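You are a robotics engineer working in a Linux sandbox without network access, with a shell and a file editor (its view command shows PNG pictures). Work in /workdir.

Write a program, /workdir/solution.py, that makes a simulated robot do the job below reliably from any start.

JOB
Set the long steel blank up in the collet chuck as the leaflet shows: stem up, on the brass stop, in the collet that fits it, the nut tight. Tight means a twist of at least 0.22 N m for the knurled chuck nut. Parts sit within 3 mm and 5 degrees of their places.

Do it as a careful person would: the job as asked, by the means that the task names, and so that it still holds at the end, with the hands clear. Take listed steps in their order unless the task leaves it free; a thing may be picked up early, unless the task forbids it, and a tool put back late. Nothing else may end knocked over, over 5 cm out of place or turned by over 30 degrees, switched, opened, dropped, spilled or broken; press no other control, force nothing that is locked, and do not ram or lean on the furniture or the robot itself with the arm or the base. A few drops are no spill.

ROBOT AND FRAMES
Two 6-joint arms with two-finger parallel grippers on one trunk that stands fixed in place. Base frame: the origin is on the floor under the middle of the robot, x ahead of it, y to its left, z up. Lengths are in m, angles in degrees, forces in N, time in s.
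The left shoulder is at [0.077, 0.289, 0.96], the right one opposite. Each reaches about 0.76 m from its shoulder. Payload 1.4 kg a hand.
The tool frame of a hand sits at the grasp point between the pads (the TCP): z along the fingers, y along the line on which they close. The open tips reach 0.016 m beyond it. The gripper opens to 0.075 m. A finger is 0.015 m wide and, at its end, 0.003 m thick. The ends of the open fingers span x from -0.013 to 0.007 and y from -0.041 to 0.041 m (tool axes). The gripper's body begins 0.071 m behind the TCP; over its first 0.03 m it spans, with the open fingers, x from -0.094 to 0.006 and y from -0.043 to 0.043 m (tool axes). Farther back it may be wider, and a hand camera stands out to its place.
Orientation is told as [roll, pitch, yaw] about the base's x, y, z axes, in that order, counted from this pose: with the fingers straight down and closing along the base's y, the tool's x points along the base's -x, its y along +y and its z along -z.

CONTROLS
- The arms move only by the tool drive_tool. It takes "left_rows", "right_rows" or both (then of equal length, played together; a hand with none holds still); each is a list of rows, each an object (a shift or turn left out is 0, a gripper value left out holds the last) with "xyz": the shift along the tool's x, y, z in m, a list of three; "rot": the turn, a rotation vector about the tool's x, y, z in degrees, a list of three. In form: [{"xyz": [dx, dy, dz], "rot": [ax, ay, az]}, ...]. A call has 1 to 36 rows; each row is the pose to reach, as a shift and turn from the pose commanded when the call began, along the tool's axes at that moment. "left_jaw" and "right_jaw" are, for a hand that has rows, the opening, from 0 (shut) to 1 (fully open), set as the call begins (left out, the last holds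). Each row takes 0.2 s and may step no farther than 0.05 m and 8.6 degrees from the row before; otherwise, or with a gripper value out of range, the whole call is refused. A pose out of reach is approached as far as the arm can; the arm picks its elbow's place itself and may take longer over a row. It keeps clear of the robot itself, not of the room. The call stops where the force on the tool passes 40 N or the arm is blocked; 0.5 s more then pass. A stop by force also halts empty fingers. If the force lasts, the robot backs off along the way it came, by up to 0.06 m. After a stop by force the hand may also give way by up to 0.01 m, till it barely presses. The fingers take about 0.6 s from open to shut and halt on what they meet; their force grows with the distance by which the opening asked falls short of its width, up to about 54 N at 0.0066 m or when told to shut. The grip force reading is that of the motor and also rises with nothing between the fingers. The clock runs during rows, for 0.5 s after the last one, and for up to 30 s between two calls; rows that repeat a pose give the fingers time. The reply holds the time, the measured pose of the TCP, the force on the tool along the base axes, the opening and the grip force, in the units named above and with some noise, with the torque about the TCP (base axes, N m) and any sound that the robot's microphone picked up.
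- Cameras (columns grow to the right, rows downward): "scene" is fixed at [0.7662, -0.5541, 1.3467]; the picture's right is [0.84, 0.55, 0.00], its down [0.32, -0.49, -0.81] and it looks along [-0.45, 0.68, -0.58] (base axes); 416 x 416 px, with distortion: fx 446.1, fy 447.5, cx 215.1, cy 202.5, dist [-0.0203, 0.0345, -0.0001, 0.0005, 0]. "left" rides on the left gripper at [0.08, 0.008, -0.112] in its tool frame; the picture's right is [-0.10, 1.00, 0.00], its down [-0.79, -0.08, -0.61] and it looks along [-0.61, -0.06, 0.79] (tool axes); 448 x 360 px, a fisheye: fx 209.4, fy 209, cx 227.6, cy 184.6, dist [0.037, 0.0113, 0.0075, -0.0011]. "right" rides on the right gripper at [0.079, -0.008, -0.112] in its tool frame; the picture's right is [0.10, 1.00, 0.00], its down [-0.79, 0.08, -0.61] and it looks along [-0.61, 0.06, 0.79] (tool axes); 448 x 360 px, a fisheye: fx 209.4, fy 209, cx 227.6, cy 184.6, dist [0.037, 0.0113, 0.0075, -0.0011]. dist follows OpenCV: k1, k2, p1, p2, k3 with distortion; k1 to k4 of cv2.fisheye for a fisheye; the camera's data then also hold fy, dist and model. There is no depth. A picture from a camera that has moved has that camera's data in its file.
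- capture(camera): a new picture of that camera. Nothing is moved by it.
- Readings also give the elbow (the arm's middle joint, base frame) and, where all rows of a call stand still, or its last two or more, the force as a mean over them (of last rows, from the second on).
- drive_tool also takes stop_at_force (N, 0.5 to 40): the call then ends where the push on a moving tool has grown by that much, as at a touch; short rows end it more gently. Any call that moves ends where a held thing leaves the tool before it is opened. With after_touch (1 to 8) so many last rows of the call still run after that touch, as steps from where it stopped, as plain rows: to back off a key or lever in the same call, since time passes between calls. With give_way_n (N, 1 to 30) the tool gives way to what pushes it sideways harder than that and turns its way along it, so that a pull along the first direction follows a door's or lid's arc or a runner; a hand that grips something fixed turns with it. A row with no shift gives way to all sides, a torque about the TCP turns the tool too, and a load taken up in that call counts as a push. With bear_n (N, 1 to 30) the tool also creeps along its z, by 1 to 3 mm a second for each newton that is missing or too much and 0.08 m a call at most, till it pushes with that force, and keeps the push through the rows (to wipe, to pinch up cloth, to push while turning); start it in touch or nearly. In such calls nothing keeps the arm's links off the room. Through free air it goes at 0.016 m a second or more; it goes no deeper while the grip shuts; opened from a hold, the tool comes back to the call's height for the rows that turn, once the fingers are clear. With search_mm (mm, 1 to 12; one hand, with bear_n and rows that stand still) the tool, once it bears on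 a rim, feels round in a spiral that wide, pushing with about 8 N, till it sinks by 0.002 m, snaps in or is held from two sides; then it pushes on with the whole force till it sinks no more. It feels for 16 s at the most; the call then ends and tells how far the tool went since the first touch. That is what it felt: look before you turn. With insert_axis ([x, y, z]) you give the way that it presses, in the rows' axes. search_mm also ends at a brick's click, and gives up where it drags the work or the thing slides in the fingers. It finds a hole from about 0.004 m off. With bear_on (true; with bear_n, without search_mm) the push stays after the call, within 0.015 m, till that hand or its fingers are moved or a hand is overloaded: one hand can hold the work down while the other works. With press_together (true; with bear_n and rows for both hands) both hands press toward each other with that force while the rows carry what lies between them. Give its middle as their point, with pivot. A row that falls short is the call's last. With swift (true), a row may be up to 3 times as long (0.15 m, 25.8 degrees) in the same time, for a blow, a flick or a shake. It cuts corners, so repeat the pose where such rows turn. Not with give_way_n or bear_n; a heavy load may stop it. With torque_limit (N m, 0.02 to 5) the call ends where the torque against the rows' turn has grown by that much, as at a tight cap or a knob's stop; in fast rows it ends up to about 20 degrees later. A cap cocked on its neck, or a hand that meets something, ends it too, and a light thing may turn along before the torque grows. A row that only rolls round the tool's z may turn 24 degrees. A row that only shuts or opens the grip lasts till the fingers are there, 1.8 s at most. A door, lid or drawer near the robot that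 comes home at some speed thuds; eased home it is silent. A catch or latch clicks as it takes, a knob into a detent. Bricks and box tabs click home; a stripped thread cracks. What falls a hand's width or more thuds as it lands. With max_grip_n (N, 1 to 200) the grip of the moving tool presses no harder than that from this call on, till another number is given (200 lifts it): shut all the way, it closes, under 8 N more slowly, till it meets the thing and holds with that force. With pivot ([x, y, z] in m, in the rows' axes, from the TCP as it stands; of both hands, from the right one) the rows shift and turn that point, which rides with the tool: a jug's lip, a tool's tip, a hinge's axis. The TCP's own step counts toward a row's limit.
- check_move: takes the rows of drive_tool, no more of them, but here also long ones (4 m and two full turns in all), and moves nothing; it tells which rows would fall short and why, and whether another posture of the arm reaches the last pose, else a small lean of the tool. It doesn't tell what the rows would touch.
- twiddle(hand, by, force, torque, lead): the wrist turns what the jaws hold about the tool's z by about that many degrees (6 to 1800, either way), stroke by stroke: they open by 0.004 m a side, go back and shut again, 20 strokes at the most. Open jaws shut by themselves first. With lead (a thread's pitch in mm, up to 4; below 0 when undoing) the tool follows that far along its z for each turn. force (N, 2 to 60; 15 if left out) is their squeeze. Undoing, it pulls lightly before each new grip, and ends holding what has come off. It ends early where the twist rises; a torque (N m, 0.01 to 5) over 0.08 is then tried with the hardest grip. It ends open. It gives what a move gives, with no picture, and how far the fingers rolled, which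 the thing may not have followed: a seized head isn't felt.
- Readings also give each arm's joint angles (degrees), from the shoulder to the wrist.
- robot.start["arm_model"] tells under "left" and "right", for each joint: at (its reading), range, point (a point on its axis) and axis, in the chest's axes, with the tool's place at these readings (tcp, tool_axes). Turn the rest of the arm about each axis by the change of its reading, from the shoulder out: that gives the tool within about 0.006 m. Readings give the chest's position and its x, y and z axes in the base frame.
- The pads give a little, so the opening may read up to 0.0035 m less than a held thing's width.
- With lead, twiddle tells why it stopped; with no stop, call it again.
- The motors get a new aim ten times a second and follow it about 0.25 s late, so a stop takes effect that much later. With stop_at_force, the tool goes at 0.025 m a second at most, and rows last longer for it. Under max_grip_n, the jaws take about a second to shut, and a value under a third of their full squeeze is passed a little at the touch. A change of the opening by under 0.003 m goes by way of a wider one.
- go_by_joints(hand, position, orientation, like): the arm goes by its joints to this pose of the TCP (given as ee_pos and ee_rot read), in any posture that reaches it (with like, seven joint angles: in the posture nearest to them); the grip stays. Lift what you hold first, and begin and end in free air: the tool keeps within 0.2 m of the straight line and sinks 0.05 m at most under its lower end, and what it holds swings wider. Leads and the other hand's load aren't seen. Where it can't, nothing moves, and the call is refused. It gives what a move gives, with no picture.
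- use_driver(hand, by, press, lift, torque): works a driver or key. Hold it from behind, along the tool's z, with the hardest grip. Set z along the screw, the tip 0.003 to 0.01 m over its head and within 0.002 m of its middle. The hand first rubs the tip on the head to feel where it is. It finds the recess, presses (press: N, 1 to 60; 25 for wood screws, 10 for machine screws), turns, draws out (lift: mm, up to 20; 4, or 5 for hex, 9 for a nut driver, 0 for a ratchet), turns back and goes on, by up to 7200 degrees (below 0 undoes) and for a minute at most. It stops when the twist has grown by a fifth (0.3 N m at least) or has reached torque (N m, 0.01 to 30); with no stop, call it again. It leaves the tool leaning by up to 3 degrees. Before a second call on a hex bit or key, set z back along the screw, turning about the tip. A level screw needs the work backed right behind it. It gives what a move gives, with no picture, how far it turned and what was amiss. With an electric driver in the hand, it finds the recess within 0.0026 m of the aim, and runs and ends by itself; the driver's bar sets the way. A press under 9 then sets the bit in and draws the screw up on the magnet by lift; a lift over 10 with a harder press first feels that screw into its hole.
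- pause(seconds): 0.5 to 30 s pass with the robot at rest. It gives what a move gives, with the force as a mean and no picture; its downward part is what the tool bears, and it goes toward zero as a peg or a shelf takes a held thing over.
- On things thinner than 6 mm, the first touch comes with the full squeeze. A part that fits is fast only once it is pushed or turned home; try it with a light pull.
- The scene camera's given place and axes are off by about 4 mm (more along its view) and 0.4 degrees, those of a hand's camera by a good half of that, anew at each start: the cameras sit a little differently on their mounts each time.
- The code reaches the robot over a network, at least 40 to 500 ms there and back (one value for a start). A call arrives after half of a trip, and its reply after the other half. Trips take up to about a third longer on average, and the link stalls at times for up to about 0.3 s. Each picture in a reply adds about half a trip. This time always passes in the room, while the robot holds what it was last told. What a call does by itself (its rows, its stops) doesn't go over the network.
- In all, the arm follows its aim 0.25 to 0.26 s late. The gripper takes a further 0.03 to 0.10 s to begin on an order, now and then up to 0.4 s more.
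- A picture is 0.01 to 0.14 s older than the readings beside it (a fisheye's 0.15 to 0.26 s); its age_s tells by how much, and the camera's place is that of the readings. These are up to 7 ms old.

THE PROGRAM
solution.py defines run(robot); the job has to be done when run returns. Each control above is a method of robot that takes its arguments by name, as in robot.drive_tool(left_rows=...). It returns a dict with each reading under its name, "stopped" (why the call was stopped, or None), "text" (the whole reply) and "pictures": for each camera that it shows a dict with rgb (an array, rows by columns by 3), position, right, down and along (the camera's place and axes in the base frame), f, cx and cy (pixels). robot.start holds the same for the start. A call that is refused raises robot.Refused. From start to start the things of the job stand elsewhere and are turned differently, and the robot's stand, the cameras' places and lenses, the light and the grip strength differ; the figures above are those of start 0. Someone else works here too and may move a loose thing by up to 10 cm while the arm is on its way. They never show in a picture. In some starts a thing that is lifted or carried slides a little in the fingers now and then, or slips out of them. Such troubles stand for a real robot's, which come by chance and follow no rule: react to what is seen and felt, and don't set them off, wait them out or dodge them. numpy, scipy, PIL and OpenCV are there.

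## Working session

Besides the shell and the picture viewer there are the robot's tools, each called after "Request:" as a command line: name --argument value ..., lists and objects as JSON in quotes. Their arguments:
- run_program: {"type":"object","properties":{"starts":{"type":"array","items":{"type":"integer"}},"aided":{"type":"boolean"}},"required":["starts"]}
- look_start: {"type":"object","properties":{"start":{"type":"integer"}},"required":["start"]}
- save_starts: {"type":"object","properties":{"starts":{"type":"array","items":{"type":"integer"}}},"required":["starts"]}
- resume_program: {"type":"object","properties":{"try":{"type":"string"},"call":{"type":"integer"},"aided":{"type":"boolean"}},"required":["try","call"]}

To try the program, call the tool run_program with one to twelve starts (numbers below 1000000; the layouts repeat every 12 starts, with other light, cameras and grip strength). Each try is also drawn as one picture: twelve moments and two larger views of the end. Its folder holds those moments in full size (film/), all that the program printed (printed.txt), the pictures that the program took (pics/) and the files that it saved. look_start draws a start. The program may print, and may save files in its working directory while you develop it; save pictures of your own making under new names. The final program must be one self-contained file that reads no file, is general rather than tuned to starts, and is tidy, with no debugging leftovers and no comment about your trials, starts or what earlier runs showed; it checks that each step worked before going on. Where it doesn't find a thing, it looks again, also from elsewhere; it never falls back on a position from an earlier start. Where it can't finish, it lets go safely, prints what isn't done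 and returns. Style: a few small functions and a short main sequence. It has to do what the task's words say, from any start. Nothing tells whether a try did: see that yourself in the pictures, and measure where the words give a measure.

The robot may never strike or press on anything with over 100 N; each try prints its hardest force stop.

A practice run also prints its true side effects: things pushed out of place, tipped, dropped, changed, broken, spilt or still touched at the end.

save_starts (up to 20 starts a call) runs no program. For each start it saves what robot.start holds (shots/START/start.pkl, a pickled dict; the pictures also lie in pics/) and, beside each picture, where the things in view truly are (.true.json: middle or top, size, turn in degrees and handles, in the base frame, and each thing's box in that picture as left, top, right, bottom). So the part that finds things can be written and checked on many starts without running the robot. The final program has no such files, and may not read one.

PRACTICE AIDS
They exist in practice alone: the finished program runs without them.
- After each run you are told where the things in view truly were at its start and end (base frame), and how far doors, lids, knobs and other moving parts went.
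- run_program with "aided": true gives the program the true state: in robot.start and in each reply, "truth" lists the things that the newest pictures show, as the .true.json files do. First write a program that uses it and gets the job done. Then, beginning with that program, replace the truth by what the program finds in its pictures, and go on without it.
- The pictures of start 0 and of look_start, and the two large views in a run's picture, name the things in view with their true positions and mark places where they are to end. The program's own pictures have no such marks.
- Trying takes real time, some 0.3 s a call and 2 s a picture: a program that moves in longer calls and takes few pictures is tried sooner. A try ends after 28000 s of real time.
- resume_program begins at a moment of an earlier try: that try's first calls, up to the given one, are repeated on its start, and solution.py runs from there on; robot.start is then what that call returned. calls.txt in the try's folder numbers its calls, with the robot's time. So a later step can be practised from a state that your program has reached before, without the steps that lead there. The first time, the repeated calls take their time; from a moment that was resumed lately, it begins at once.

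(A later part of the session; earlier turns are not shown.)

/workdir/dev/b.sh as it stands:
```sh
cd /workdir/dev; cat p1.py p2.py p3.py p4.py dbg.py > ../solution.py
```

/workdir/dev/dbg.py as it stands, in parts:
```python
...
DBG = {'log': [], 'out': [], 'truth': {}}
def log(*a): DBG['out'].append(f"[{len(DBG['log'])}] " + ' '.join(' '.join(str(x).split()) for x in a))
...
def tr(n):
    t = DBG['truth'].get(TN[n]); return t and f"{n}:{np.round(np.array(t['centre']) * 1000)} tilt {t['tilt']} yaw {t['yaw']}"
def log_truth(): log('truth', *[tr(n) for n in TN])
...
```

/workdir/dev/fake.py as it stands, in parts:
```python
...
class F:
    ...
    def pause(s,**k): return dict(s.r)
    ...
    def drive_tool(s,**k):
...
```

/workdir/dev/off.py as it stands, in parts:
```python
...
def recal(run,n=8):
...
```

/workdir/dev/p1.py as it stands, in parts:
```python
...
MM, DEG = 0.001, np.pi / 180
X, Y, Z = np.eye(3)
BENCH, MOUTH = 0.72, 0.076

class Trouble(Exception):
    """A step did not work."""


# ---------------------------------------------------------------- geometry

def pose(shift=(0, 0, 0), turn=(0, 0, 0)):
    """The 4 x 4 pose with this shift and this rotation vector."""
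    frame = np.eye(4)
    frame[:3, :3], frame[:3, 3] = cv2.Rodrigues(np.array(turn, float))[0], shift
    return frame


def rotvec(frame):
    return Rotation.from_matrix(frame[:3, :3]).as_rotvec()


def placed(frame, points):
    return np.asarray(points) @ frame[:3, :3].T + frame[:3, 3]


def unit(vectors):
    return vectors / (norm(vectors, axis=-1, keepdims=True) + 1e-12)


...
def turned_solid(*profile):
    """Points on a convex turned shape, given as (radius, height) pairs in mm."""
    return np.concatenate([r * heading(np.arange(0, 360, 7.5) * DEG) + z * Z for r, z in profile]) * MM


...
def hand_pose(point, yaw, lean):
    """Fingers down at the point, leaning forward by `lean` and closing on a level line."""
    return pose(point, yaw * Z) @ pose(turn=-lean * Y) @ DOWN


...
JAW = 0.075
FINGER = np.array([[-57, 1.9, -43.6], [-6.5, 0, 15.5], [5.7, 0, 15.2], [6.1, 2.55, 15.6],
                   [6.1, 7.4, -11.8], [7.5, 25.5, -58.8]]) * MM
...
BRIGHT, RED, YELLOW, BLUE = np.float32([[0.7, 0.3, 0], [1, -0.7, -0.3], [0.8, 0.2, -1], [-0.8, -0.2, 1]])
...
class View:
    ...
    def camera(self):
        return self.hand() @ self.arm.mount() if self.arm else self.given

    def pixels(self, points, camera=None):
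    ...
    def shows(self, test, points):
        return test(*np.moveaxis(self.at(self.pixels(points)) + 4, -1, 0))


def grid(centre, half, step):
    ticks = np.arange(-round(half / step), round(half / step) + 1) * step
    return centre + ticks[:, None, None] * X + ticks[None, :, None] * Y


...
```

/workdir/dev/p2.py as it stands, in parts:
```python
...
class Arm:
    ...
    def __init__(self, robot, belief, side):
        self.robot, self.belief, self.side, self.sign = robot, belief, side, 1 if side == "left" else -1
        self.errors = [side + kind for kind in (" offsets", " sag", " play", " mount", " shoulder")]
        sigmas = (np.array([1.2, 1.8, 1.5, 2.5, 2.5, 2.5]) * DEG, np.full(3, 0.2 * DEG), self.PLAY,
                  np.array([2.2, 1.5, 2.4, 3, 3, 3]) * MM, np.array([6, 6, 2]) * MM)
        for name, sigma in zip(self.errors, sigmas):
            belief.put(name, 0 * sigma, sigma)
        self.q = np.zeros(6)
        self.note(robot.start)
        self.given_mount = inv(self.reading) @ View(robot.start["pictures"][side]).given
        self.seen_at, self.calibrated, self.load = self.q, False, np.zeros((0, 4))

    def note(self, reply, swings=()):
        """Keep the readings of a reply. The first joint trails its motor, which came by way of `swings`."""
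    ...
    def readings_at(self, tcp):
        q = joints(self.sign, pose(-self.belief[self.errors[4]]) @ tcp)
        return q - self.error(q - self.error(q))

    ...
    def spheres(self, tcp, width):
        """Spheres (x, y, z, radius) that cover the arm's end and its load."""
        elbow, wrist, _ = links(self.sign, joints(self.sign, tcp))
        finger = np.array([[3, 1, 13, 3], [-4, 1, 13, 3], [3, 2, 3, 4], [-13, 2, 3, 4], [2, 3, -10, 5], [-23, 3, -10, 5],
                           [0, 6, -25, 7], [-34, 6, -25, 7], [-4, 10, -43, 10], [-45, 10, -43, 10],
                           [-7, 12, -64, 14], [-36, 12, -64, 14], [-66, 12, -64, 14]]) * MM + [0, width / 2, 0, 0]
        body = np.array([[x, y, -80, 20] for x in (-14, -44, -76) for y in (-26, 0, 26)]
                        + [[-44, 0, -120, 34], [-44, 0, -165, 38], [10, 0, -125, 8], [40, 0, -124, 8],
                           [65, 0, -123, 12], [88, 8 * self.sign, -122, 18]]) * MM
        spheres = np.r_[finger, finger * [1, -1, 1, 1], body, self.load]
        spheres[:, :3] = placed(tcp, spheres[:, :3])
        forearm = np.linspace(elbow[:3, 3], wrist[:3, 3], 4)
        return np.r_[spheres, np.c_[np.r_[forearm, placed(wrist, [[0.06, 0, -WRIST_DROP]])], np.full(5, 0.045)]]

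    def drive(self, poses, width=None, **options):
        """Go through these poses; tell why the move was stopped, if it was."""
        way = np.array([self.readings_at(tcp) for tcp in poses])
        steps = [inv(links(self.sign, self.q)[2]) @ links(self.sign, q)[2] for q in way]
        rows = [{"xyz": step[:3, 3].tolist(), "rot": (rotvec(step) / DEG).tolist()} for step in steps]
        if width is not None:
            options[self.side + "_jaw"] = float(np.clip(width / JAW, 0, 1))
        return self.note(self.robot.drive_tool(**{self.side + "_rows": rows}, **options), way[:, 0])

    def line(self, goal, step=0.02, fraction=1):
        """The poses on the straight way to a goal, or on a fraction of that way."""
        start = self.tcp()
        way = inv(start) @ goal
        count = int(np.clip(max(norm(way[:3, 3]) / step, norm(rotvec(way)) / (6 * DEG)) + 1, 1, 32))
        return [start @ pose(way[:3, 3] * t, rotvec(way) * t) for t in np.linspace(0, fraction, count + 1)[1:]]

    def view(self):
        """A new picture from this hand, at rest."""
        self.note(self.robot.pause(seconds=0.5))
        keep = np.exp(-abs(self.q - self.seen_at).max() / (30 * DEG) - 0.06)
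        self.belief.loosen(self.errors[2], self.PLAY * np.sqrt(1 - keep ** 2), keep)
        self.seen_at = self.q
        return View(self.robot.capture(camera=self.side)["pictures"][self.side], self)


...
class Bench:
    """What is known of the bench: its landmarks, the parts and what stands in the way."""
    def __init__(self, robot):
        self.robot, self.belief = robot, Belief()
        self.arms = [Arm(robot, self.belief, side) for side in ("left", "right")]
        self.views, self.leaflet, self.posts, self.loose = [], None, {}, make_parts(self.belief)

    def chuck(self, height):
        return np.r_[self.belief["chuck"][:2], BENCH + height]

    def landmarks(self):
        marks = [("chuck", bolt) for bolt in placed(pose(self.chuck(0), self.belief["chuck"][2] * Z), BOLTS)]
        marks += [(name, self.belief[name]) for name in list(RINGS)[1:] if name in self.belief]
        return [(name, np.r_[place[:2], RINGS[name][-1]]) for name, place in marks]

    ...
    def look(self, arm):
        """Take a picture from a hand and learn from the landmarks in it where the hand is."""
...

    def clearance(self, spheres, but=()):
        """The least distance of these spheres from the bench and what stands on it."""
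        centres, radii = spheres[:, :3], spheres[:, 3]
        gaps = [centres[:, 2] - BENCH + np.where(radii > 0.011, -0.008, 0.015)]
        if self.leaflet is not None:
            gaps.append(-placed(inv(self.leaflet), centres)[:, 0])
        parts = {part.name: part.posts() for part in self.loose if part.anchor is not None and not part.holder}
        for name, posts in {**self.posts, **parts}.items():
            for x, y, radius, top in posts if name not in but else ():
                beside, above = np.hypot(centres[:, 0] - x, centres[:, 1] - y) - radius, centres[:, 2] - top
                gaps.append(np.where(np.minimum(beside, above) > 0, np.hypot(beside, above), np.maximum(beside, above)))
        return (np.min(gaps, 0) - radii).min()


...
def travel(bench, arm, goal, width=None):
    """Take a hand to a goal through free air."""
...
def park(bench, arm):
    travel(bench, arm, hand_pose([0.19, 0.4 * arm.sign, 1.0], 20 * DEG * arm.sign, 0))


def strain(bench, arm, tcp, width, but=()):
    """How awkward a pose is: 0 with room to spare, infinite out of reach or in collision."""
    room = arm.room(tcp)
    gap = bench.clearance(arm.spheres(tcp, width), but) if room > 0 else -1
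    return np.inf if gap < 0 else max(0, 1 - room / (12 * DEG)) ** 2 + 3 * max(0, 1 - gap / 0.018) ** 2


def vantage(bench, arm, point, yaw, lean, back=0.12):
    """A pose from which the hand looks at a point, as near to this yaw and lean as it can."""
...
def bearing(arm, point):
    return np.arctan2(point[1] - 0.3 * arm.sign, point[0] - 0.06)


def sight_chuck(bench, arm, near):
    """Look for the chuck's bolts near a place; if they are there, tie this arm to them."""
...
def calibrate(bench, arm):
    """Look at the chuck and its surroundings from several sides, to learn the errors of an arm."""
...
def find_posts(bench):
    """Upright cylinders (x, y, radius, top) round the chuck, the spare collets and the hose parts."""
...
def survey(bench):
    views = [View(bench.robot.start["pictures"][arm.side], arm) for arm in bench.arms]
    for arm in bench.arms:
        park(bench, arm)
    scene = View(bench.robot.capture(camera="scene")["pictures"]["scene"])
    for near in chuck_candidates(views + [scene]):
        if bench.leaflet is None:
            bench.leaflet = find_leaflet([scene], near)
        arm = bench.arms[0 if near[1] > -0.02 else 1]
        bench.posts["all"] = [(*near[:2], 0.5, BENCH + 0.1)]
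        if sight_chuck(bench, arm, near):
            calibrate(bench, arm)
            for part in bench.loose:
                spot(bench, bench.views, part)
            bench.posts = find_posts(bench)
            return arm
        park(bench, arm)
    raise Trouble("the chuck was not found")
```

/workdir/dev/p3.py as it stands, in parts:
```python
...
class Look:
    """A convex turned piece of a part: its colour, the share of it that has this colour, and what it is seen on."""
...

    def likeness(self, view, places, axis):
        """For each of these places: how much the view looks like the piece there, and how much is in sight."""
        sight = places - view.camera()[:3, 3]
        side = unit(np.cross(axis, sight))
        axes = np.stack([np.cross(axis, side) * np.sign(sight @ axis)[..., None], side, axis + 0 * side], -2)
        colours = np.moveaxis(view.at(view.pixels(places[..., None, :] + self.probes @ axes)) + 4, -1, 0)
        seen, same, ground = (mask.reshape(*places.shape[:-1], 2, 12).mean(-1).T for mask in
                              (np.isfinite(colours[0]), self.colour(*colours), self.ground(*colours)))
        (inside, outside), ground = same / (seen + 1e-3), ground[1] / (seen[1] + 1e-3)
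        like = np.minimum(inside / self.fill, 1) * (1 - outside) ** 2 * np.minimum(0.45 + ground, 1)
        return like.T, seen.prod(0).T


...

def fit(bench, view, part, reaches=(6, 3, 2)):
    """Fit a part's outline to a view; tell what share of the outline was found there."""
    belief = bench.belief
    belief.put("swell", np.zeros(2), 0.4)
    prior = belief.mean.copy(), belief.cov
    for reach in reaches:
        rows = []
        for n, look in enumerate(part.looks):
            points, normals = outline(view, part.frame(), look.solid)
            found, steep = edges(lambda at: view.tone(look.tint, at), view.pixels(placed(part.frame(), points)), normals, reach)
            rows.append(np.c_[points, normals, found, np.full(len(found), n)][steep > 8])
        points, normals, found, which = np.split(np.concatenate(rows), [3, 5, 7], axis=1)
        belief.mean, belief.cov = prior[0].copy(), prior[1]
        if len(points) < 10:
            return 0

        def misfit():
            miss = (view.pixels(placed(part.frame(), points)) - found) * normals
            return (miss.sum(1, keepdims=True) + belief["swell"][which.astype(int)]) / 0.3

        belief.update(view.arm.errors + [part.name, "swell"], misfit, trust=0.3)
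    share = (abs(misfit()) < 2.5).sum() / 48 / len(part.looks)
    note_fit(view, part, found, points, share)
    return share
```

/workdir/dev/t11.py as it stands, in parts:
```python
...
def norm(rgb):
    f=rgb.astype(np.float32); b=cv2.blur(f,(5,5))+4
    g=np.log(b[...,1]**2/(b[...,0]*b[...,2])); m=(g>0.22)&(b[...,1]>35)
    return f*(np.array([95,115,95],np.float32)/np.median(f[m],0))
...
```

View /workdir/v/m.png

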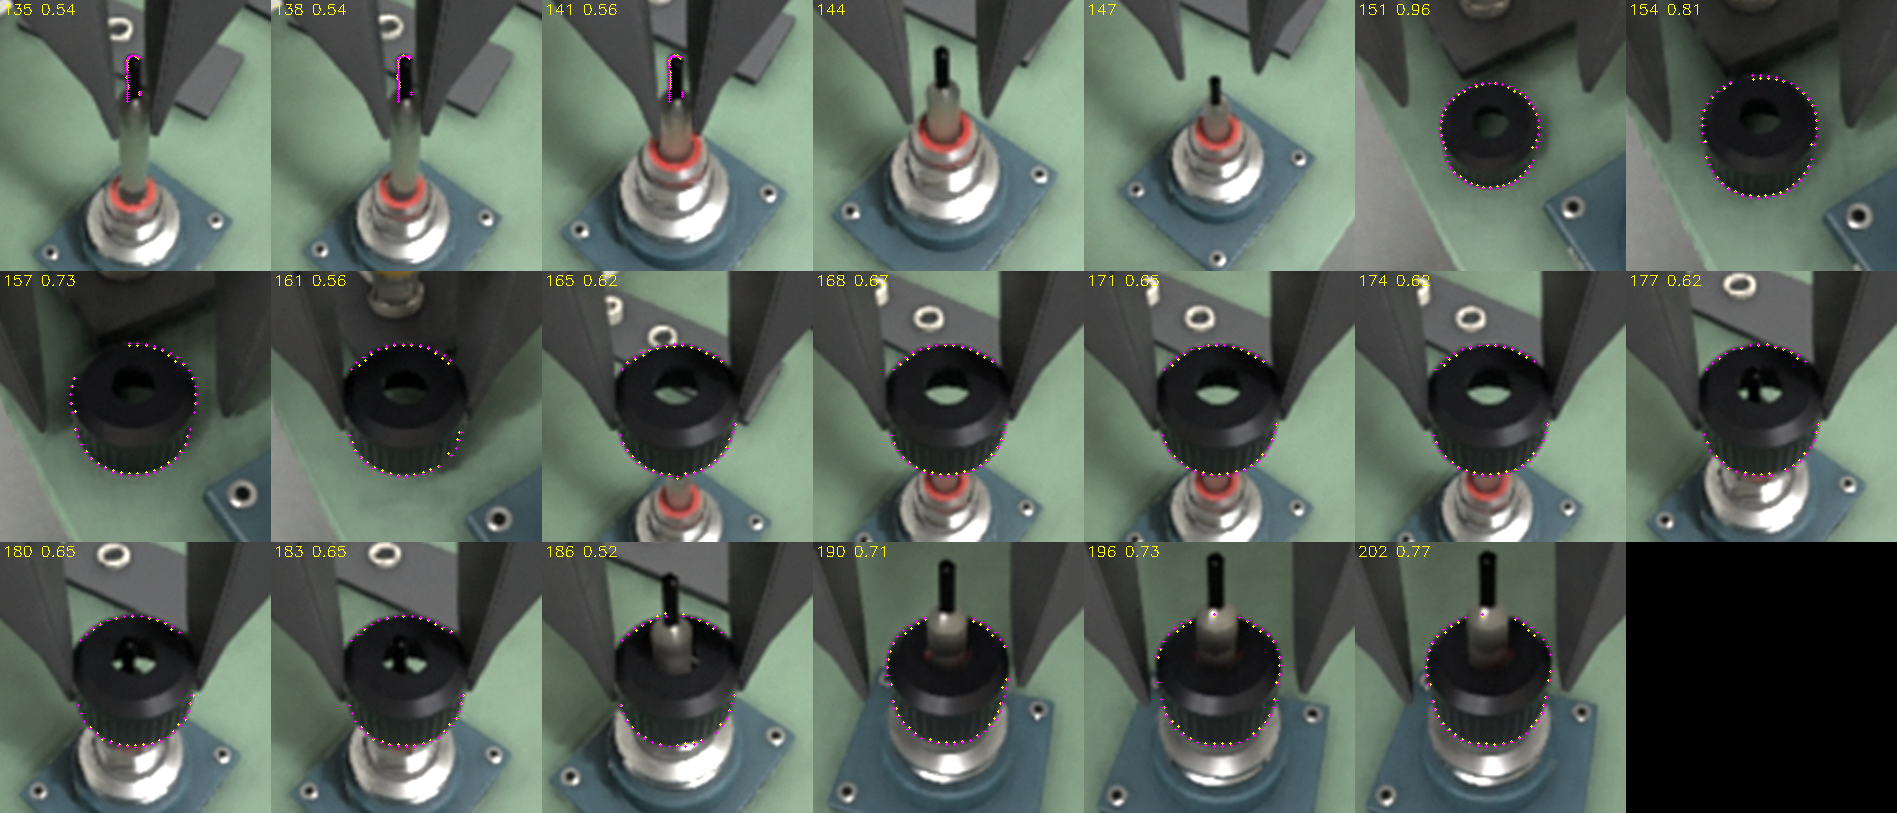

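```bash
cd /workdir/dev; python - <<'E'
s=open('p3.py').read()
s=s[:s.index('    def likeness')]+'''    def likeness(self, views, places, axis):
        """For each of these places of the part's foot, how much the views look like the piece there."""
        total, weight = 0, 0.2 * len(views) ** 0.5
        for view in views:
            sight = places - view.camera()[:3, 3]
            side = unit(np.cross(axis, sight))
            axes = np.stack([np.cross(axis, side) * np.sign(sight @ axis)[:, None], side, axis + 0 * side], 1)
            colours = np.moveaxis(view.at(view.pixels(places[:, None] + self.probes @ axes)) + 4, -1, 0)
            seen, same, ground = (mask.reshape(-1, 2, 12).mean(2).T for mask in
                                  (np.isfinite(colours[0]), self.colour(*colours), self.ground(*colours)))
            (inside, outside), ground = same / (seen + 1e-3), ground[1] / (seen[1] + 1e-3)
            like = np.minimum(inside / self.fill, 1) * (1 - outside) ** 2 * np.minimum(0.45 + ground, 1)
            total, weight = total + like * seen.prod(0), weight + seen.prod(0)
        return total / weight


class Part:
    """A turned part. Its frame lies at its foot, z along its axis. Sizes are given in mm: where it is gripped,
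    and how high its foot is where it stands, where it meets the chuck, where it is let go and where it sits."""

    def __init__(self, belief, name, sizes, heights, *looks):
        self.belief, self.name, self.all_looks = belief, name, looks
        self.radius, self.length, self.grip = np.multiply(sizes, MM)
        self.stand, self.rim, self.drop, self.seat = np.multiply(heights, MM)
        self.anchor, self.holder, self.looks = None, None, looks

    def put(self, frame, shift, tilt, holder=None):
        """Take the part to be at this pose, give or take these shifts (mm) and tilts (degrees) about its grip."""
        self.anchor, self.holder = inv(holder.tcp()) @ frame if holder else frame, holder
        self.doubt = np.r_[np.multiply(shift, MM), np.multiply(tilt, DEG), 0]
        self.looks = self.all_looks[:1] if holder else self.looks_at(frame)
        self.belief.put(self.name, np.zeros(6), self.doubt)

    def looks_at(self, frame):
        """A second look is that of the sleeve in which the part stands."""
        return self.all_looks if frame[2, 2] > 0.9 and frame[2, 3] < BENCH + 0.02 else self.all_looks[:1]

    def frame(self):
        frame = self.anchor @ pose(self.grip * Z) @ pose(*self.belief[self.name].reshape(2, 3)) @ pose(-self.grip * Z)
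        return self.holder.tcp() @ frame if self.holder else frame

    def foot(self):
        return self.frame()[:3, 3]

    def posts(self):
        frame = self.frame()
        spine = placed(frame, np.linspace(0, self.length * Z, 6)[0 if frame[2, 2] < 0.9 else 5:])
        return [(x, y, self.radius, z + self.radius * norm(frame[:2, 2])) for x, y, z in spine]

    def attitudes(self, fallen):
        """The poses in which it can rest, on the bench or on a board."""
        if not fallen:
            return [pose((BENCH + self.stand) * Z)]
        lying = pose(self.radius * Z, (82 if self.name == "collet" else 90) * DEG * Y) @ pose(-self.grip * Z)
        return ([pose((BENCH + level) * Z) for level in {self.stand, BOARD}]
                + [pose((BENCH + level) * Z, turn * DEG * Z) @ lying for level in (0, BOARD) for turn in range(0, 360, 15)])


def make_parts(belief):
    brass = Look(is_brass, YELLOW, 0.9, is_green, (6.5, 0), (8, 1.5), (8, 28.5), (6.5, 30))
    rings = Look(is_red, RED, 0.35, is_green, (12.3, 26), (12.8, 29.5), (10.2, 36))
    stem = Look(is_black, -BRIGHT, 0.3, lambda r, g, b: g > 55, (2.1, 65), (2.1, 85))
    sleeve = Look(is_white, BRIGHT, 0.55, is_grey, (9.5, 0), (9.5, 15))
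    knurl = Look(is_black, -BRIGHT, 0.85, is_green, (21, 0), (21, 21.5), (17, 26))
    return [Part(belief, "stop", (8.3, 30, 23), (0, 76, 64, 20), brass),
            Part(belief, "collet", (13, 36, 31), (0, 76, 56, 50), rings),
            Part(belief, "blank", (6, 85, 55), (10, 86, 52, 50), stem, sleeve),
            Part(belief, "nut", (21, 26, 16), (0, 93, 70, 68), knurl)]


def spot(bench, views, part, attitudes, near, reach, step=2 * MM):
    """Search views for a part in one of these attitudes round a place: (likeness, frame)."""
    first, best, hits = part.all_looks[0], (0, None), {}
    for attitude in attitudes:
        middle = placed(attitude, first.solid.mean(0))
        level = round(middle[2], 3)
        if level not in hits:
            places = grid(np.r_[near[:2], middle[2]], reach, step)
            shown = sum(cv2.dilate(np.uint8(view.shows(first.colour, places)), np.ones((11, 11))) for view in views)
            hits[level] = places[(shown > 0.4 * shown.max()) & bench.vacant(places)][:30000]
        feet, looks = hits[level] + attitude[:3, 3] - middle, part.looks_at(attitude)
        if len(feet):
            like = np.prod([look.likeness(views, feet, attitude[:3, 2]) for look in looks], 0) ** (1 / len(looks))
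            peak = (norm(feet - feet[like.argmax()], axis=1) < 0.007) & (like >= 0.9 * like.max())
            if like.max() > best[0]:
                best = like.max(), pose(feet[peak].mean(0), rotvec(attitude))
    log('spot', part.name, round(best[0], 2), *([] if best[1] is None else [best[1][:3, 3].round(4) * 1000, best[1][:3, 2]]), tr(part.name))
    return best


'''+s[s.index('def fit('):]
open('p3.py','w').write(s)

s=open('p1.py').read()
s=s.replace("BENCH, MOUTH = 0.72, 0.076","BENCH, BOARD, MOUTH = 0.72, 0.01, 0.076")
s=s.replace('''    """A step did not work."""
''','''    """A step did not work."""


class Lost(Trouble):
    """A part is no longer where it was."""
''')
open('p1.py','w').write(s)

s=open('p2.py').read()
s=s.replace('''    def clearance(self''','''    def vacant(self, places):
        """Which of these places are before the leaflet and not taken by a landmark."""
        vacant = placed(inv(self.leaflet), places)[..., 0] < 0.005
        for _, mark in self.landmarks()[4:]:
            vacant &= norm((places - mark)[..., :2], axis=-1) > 0.02
        return vacant

    def clearance(self''')
s=s.replace('''            for part in bench.loose:
                spot(bench, bench.views, part)
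''','''            for part in bench.loose:
                locate(bench, bench.views, part)
''')
s=s.replace('''        return self.note(self.robot.drive_tool(**{self.side + "_rows": rows}, **options), way[:, 0])
''','''        stopped = self.note(self.robot.drive_tool(**{self.side + "_rows": rows}, **options), way[:, 0])
        self.check_grip()
        return stopped

    def check_grip(self):
        if self.held and self.width < 1.3 * self.held.radius:
            part = self.let_go()
            part.fallen = True
            raise Lost(f"the {part.name} slipped out of the fingers")

    def let_go(self):
        """Open the fingers from what they hold."""
        part, self.held = self.held, None
        part.put(part.frame(), (1, 1, 1), (1, 1))
        self.drive([self.tcp()] * 2, 2 * part.radius + 0.012)
        return part
''')
s=s.replace("self.seen_at, self.calibrated, self.load = self.q, False, np.zeros((0, 4))","self.seen_at, self.calibrated, self.held = self.q, False, None")
s=s.replace('''        spheres = np.r_[finger, finger * [1, -1, 1, 1], body, self.load]
''','''        spheres = np.r_[finger, finger * [1, -1, 1, 1], body]
        if self.held:
            spheres = np.r_[spheres, np.c_[placed(self.held.anchor, self.held.rim_spheres), np.full(12, 0.004)]]
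''')
s=s.replace('''        self.note(self.robot.pause(seconds=0.5))
''','''        self.note(self.robot.pause(seconds=0.5))
        self.check_grip()
''')
open('p2.py','w').write(s)
s=open('p3.py').read()
s=s.replace('''        self.anchor, self.holder, self.looks = None, None, looks
''','''        self.rim_spheres = turned_solid((sizes[0] - 3, 3), (sizes[0] - 3, sizes[1] / 3))[::8]
        self.anchor, self.holder, self.looks, self.fallen = None, None, looks, False
''')
s=s.replace('''    def attitudes(self, fallen):''','''    def attitudes(self):''').replace("if not fallen:","if not self.fallen:")
s+='''

def locate(bench, views, part, least=0.5):
    """Search the whole work place for a part; tell whether it was found."""
    like, frame = spot(bench, views, part, part.attitudes(), bench.chuck(0) + 0.08 * bench.leaflet[:3, 0], 0.36)
    if like > least:
        part.put(frame, *(((4, 4, 4), (8, 8)) if part.fallen else ((5, 5, 0.1), (0.3, 0.3))))
    return like > least


def hunt(bench, part):
    """Look for a part from several sides: where it last was, then all over the work place."""
    last = [] if part.anchor is None else [part.foot()]
    for point in last + [bench.chuck(0) + bench.leaflet[:3, :2] @ spot for spot in ((0.08, 0), (0.1, -0.15), (0.08, 0.12))]:
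        point = np.r_[point[:2], BENCH + 0.02]
        arm = min(bench.arms, key=lambda arm: abs(point[1] - 0.3 * arm.sign) - 0.2 * arm.calibrated - 0.2 * (arm is bench.arm))
        use(bench, arm)
        views = [bench.look(arm)]
        for turn in (-35, 0, 35):
            goals = (vantage(bench, arm, point, bearing(arm, point) + turn * DEG, 5 * DEG, back) for back in (0.13, 0.2, 0.27))
            goal = next((goal for goal in goals if goal is not None), None)
            if goal is not None:
                travel(bench, arm, goal, JAW)
                views.append(bench.look(arm))
        for other in bench.loose:
            if other is not part:
                locate(bench, views, other, 0.7)
        if locate(bench, views, part):
            return
        part.fallen = True
    raise Trouble(f"the {part.name} was not found")
'''
open('p3.py','w').write(s)
s=open('p2.py').read()
s=s.replace('''        self.views, self.leaflet, self.posts, self.loose = [], None, {}, make_parts(self.belief)
''','''        self.views, self.posts, self.loose = [], {}, make_parts(self.belief)
        self.arm = self.leaflet = None
''')
s=s.replace('''        arm = bench.arms[0 if near[1] > -0.02 else 1]
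''','''        arm = bench.arm = bench.arms[0 if near[1] > -0.02 else 1]
''').replace('''            return arm
        park''','''            return
        park''')
open('p2.py','w').write(s)
E
cat > p4.py <<'E'


# ---------------------------------------------------------------- taking a part

PAD, SQUEEZE = 0.009, 40


def use(bench, arm):
    """Make an arm the working one."""
    if arm is not bench.arm:
        park(bench, bench.arm)
        bench.arm = arm
    if not arm.calibrated:
        if not sight_chuck(bench, arm, bench.chuck(0.012)):
            bench.arms.remove(arm)
            raise Trouble(f"the {arm.side} hand does not see the chuck")
        calibrate(bench, arm)


def grip_at(height, yaw, lean):
    """The pose of the TCP, in a part's frame, with the pads at this height."""
    return hand_pose(height * Z, yaw * DEG, lean * DEG) @ pose(-PAD * Z)


def backed(tcp):
    """The pose from which the hand comes to a grip."""
    return pose(0.018 * Z) @ tcp @ pose(-0.03 * Z)


def effort(bench, arm, poses, width, but):
    """How awkward it is to work through these poses."""
    total = 0
    for tcp in poses:
        total += strain(bench, arm, tcp, width, but) if total < np.inf else 0
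    return total + norm(arm.readings_at(poses[0])[4:]) ** 2 / 4 if total < np.inf else total


def plan_seating(bench, arm, part, grip):
    """The best pose of a part, held with this grip, where it is let go in the chuck: (effort, frame)."""
    frames = [pose(bench.chuck(part.drop), turn * DEG * Z) for turn in range(0, 360, 10)]
    return min(((effort(bench, arm, [frame @ grip, pose(0.07 * Z) @ frame @ grip], 2 * part.radius + 0.012, ["nose"]), frame)
                for frame in frames), key=lambda option: option[0])


def grips(part):
    """The poses in which the hand could hold a part, the fingertips clear of what it rests on."""
    frame = part.frame()
    lying = frame[2, 2] < 0.7
    level = np.arctan2(frame[2, 1], frame[2, 0]) / DEG
    for yaw in (level, level + 180) if lying else range(0, 360, 10):
        for lean in range(-75, 76, 5) if lying else range(-20, 56, 5):
            tcp = frame @ grip_at(part.grip, yaw, lean)
            spare = placed(tcp, FINGER[1:3])[:, 2].min() - placed(frame, part.grip * Z)[2] + part.radius
            yield pose(max(0, 0.002 - spare) * lying * Z) @ tcp, lean


def plan_grip(bench, part):
    """The arm and the grip, in the part's frame, that serve best both to take the part and to seat it."""
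    options, width = [], 2 * part.radius + 0.018
    for arm in bench.arms:
        seating = {}
        for tcp, lean in grips(part):
            taking = effort(bench, arm, [tcp, backed(tcp), pose(0.025 * Z) @ tcp], width, [part.name])
            if taking < np.inf:
                if lean not in seating:
                    seating[lean] = plan_seating(bench, arm, part, grip_at(part.grip, 0, lean))[0] + abs(lean) / 15
                options.append((taking + seating[lean] + (arm is not bench.arm), arm, inv(part.frame()) @ tcp, lean, taking))
    best = min(options, key=lambda option: option[0], default=[np.inf])
    if best[0] == np.inf:
        raise Trouble(f"the {part.name} is out of reach")
    log('plan', part.name, best[1].side, best[3], np.array(best[::4]), best[1].readings_at(part.frame() @ best[2]) / DEG)
    return best[1], best[2], width


def watch(bench, arm, part):
    """Look at a part that rests somewhere; it must still be there."""
    view = bench.look(arm)
    like, frame = spot(bench, [view], part, [part.frame()], placed(part.frame(), part.looks[0].solid.mean(0)), 0.012, 1.5 * MM)
    if like > 0.3 and norm(frame[:3, 3] - part.foot()) > 0.004:
        part.put(frame, part.doubt[:3] / MM, part.doubt[3:5] / DEG)
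    if like < 0.15 or fit(bench, view, part) < 0.22:
        raise Lost(f"the {part.name} is not where it was")


def settle(arm, miss, tolerance, tries=5):
    """Shift the hand until miss(), the way that it has still to go, is short enough."""
    for attempt in range(tries):
        way = miss()
        log('   miss', way * 1000)
        if norm(way * [1, 1, 0.5]) < tolerance * (1 + attempt / 4):
            return
        arm.drive(arm.line(pose(way * (0.7 if attempt else 1)) @ arm.tcp(), 0.003), stop_at_force=12)
    if norm(miss()) > 4 * tolerance:
        raise Trouble("the hand does not come to its place")


def pick(bench, part):
    arm, grip, width = plan_grip(bench, part)

    def miss():
        watch(bench, arm, part)
        return (part.frame() @ grip - arm.tcp())[:3, 3]

    use(bench, arm)
    travel(bench, arm, backed(part.frame() @ grip), width)
    for short in (0.015, 0):
        watch(bench, arm, part)
        arm.drive(arm.line(part.frame() @ grip @ pose(-short * Z), 0.005), stop_at_force=12)
    settle(arm, miss, 1.1 * MM)
    arm.drive([arm.tcp()] * 2, 0, max_grip_n=SQUEEZE)
    log('width', arm.width * 1000)
    if abs(arm.width + 0.001 - 2 * part.radius) > 0.003:
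        arm.drive([arm.tcp()] * 2, width)
        raise Lost(f"the fingers did not get the {part.name}")
    held, part.home = inv(arm.tcp()) @ part.frame(), arm.tcp()
    held = pose(placed(held, part.grip * Z) * [1, 0, 1], np.arctan2(held[0, 2], held[2, 2]) * Y) @ pose(-part.grip * Z)
    part.put(arm.tcp() @ held, (0.6, 0.2, 0.8), (0.3, 3 if part.fallen else 0.7), arm)
    arm.held = part
    arm.drive(arm.line(pose(0.025 * Z) @ arm.tcp(), 0.005))
    return arm


# ---------------------------------------------------------------- seating a part

def track(bench, arm, part):
    """Look how a part sits in the fingers."""
    view = bench.look(arm)
    bench.belief.put(part.name, np.zeros(6), part.doubt)
    fit(bench, view, part)


def insert(bench, arm, part):
    """Carry a part to the chuck and lower it into place."""
    def miss(height):
        track(bench, arm, part)
        return bench.chuck(height) - part.foot()

    def lower(height):
        goal = pose((height - part.drop) * Z) @ pose(bench.chuck(part.drop), rotvec(frame)) @ inv(part.frame()) @ arm.tcp()
        stopped = arm.drive(arm.line(goal, 0.004), stop_at_force=9)
        log('lower', stopped, (part.foot() - bench.chuck(0)) * 1000, arm.force)

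    grip = inv(part.frame()) @ arm.tcp()
    frame = plan_seating(bench, arm, part, grip)[1]
    top = max(post[3] for post in bench.posts["nose"]) - BENCH
    travel(bench, arm, pose((top + 0.02 - part.drop) * Z) @ frame @ grip)
    track(bench, arm, part)
    lower(part.rim + 0.007)
    for attempt in range(4):
        settle(arm, lambda: miss(part.rim + 0.005), (0.6 if part.name in ("blank", "nut") else 1) * MM)
        stopped = arm.drive(arm.line(pose(bench.chuck(part.drop - 0.001) - part.foot()) @ arm.tcp(), 0.003), stop_at_force=7)
        log('insert', stopped, (part.foot() - bench.chuck(0)) * 1000, arm.force)
        if part.foot()[2] < BENCH + part.drop + 0.005:
            return
    raise Trouble(f"the {part.name} does not go in")


def inspect(bench, arm, part):
    """Look at a part in the chuck; tell how high its foot is there."""
    view = bench.look(arm)
    part.put(pose(bench.chuck(part.seat)), (0.3, 0.3, 4), (1, 1))
    fit(bench, view, part)
    return part.foot()[2] - BENCH


def seat(bench, part):
    """Bring a part into the chuck, wherever it is and whatever becomes of it on the way."""
    lost = part.anchor is None
    for _ in range(7):
        if lost:
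            hunt(bench, part)
        try:
            arm = pick(bench, part)
            insert(bench, arm, part)
        except Lost as trouble:
            print(trouble)
            log('LOST', trouble)
            lost = True
            continue
        arm.let_go()
        arm.drive(arm.line(backed(arm.tcp()), 0.008))
        inspect(bench, arm, part)
        log_truth()
        bench.loose.remove(part)
        bench.posts["nose"].append((*bench.chuck(0)[:2], part.radius, BENCH + part.seat + part.length))
        return
    raise Trouble(f"the {part.name} could not be brought to the chuck")


# ---------------------------------------------------------------- the nut

PITCH, TWIST, TIGHT_AT, STEP = 1.5 * MM, 0.4, 0.064, 6


def plan_stroke(bench, nut):
    """The arm that turns the nut best, and the yaws of the hand through a stroke."""
    options = []
    for arm in bench.arms:
        cost = [effort(bench, arm, [pose(bench.chuck(height)) @ grip_at(nut.grip, yaw, 0) for height in (TIGHT_AT, 0.095)],
                       0.054, ["nose"]) for yaw in range(0, 360, STEP)] * 2
        options += [(max(cost[first:first + count]) + 40 / count + 0.5 * (arm is not bench.arm), arm,
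                     STEP * np.arange(first, first + count)[::-1]) for first in range(360 // STEP) for count in range(5, 26)]
    best = min(options, key=lambda option: option[0])
    if best[0] == np.inf:
        raise Trouble("no hand reaches the nut from above")
    log('stroke plan', best[1].side, best[0], best[2][[0, -1]])
    return best[1:]


def tighten(bench, nut):
    """Screw the nut down stroke by stroke until it holds the twist."""
    def at(yaw):
        return pose(bench.chuck(level + (yaw - yaws[0]) / 360 * PITCH)) @ grip_at(nut.grip, yaw, 0)

    arm, yaws = plan_stroke(bench, nut)
    level, turned = nut.seat, 0
    use(bench, arm)
    travel(bench, arm, pose(0.027 * Z) @ at(yaws[0]), 0.054)
    bench.look(arm)
    arm.drive(arm.line(at(yaws[0]), 0.005), stop_at_force=12)
    while turned < 6 * 360:
        level = inspect(bench, arm, nut)
        arm.drive([at(yaws[0])] * 2, 0, max_grip_n=SQUEEZE)
        stopped = arm.drive([at(yaw) for yaw in yaws[1:]], torque_limit=TWIST)
        stroke = -rotvec(arm.tcp() @ inv(at(yaws[0])))[2] / DEG
        turned += stroke
        log('stroke', stroke, turned, arm.torque, arm.force)
        twists = []
        if stopped:
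            for _ in range(6):
                arm.drive([arm.tcp() @ pose(turn=2 * DEG * Z)] * 2)
                twists.append(arm.torque[2])
            log('twists', twists)
            stroke = -rotvec(arm.tcp() @ inv(at(yaws[0])))[2] / DEG
        arm.drive([arm.tcp()], 0.054)
        arm.drive([at(yaw) for yaw in np.linspace(yaws[0] - stroke, yaws[0], int(abs(stroke) / 7) + 2)[1:]])
        if twists and np.median(twists[-3:]) > TWIST - 0.05:
            level = inspect(bench, arm, nut)
            print('tight', round(turned), round(level * 1000, 1), twists)
            arm.drive(arm.line(pose(0.027 * Z) @ arm.tcp(), 0.008))
            return
    raise Trouble("the nut does not come tight")


def run(robot):
    bench = Bench(robot)
    survey(bench)
    parts = list(bench.loose)
    for part in parts:
        seat(bench, part)
    tighten(bench, parts[-1])
    park(bench, bench.arm)
E
sh b.sh; cat > t18.py <<'E'
from off import *
import time
for run in ('009_start3','009_start4','010_start11'):
    b,V,L=recal(run); S.DBG['out']=[]; t=time.time(); b.arm=b.arms[0]
    for part in b.loose: locate(b,b.views,part)
    b.posts=find_posts(b); print(run,len(b.posts['hoses']),time.time()-t)
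    for part in b.loose:
        try: plan_grip(b,part)
        except Trouble as e: print(e)
    nut=b.loose[3]; b.loose=[]; plan_stroke(b,nut)
    print('\n'.join(S.DBG['out']),time.time()-t)
E
python t18.py
```

```text
009_start3 33 0.8794021606445312Traceback (most recent call last):
  File "/workdir/dev/t18.py", line 8, in <module>
    try: plan_grip(b,part)
         ~~~~~~~~~^^^^^^^^
  File "/workdir/solution.py", line 901, in plan_grip
    for tcp, lean in grips(part):
                     ~~~~~^^^^^^
  File "/workdir/solution.py", line 886, in grips
    frame = part.frame()
  File "/workdir/solution.py", line 733, in frame
    frame = self.anchor @ pose(self.grip * Z) @ pose(*self.belief[self.name].reshape(2, 3)) @ pose(-self.grip * Z)
            ~~~~~~~~~~~~^~~~~~~~~~~~~~~~~~~~~
ValueError: matmul: Input operand 0 does not have enough dimensions (has 0, gufunc core with signature (n?,k),(k,m?)->(n?,m?) requires 1)
```

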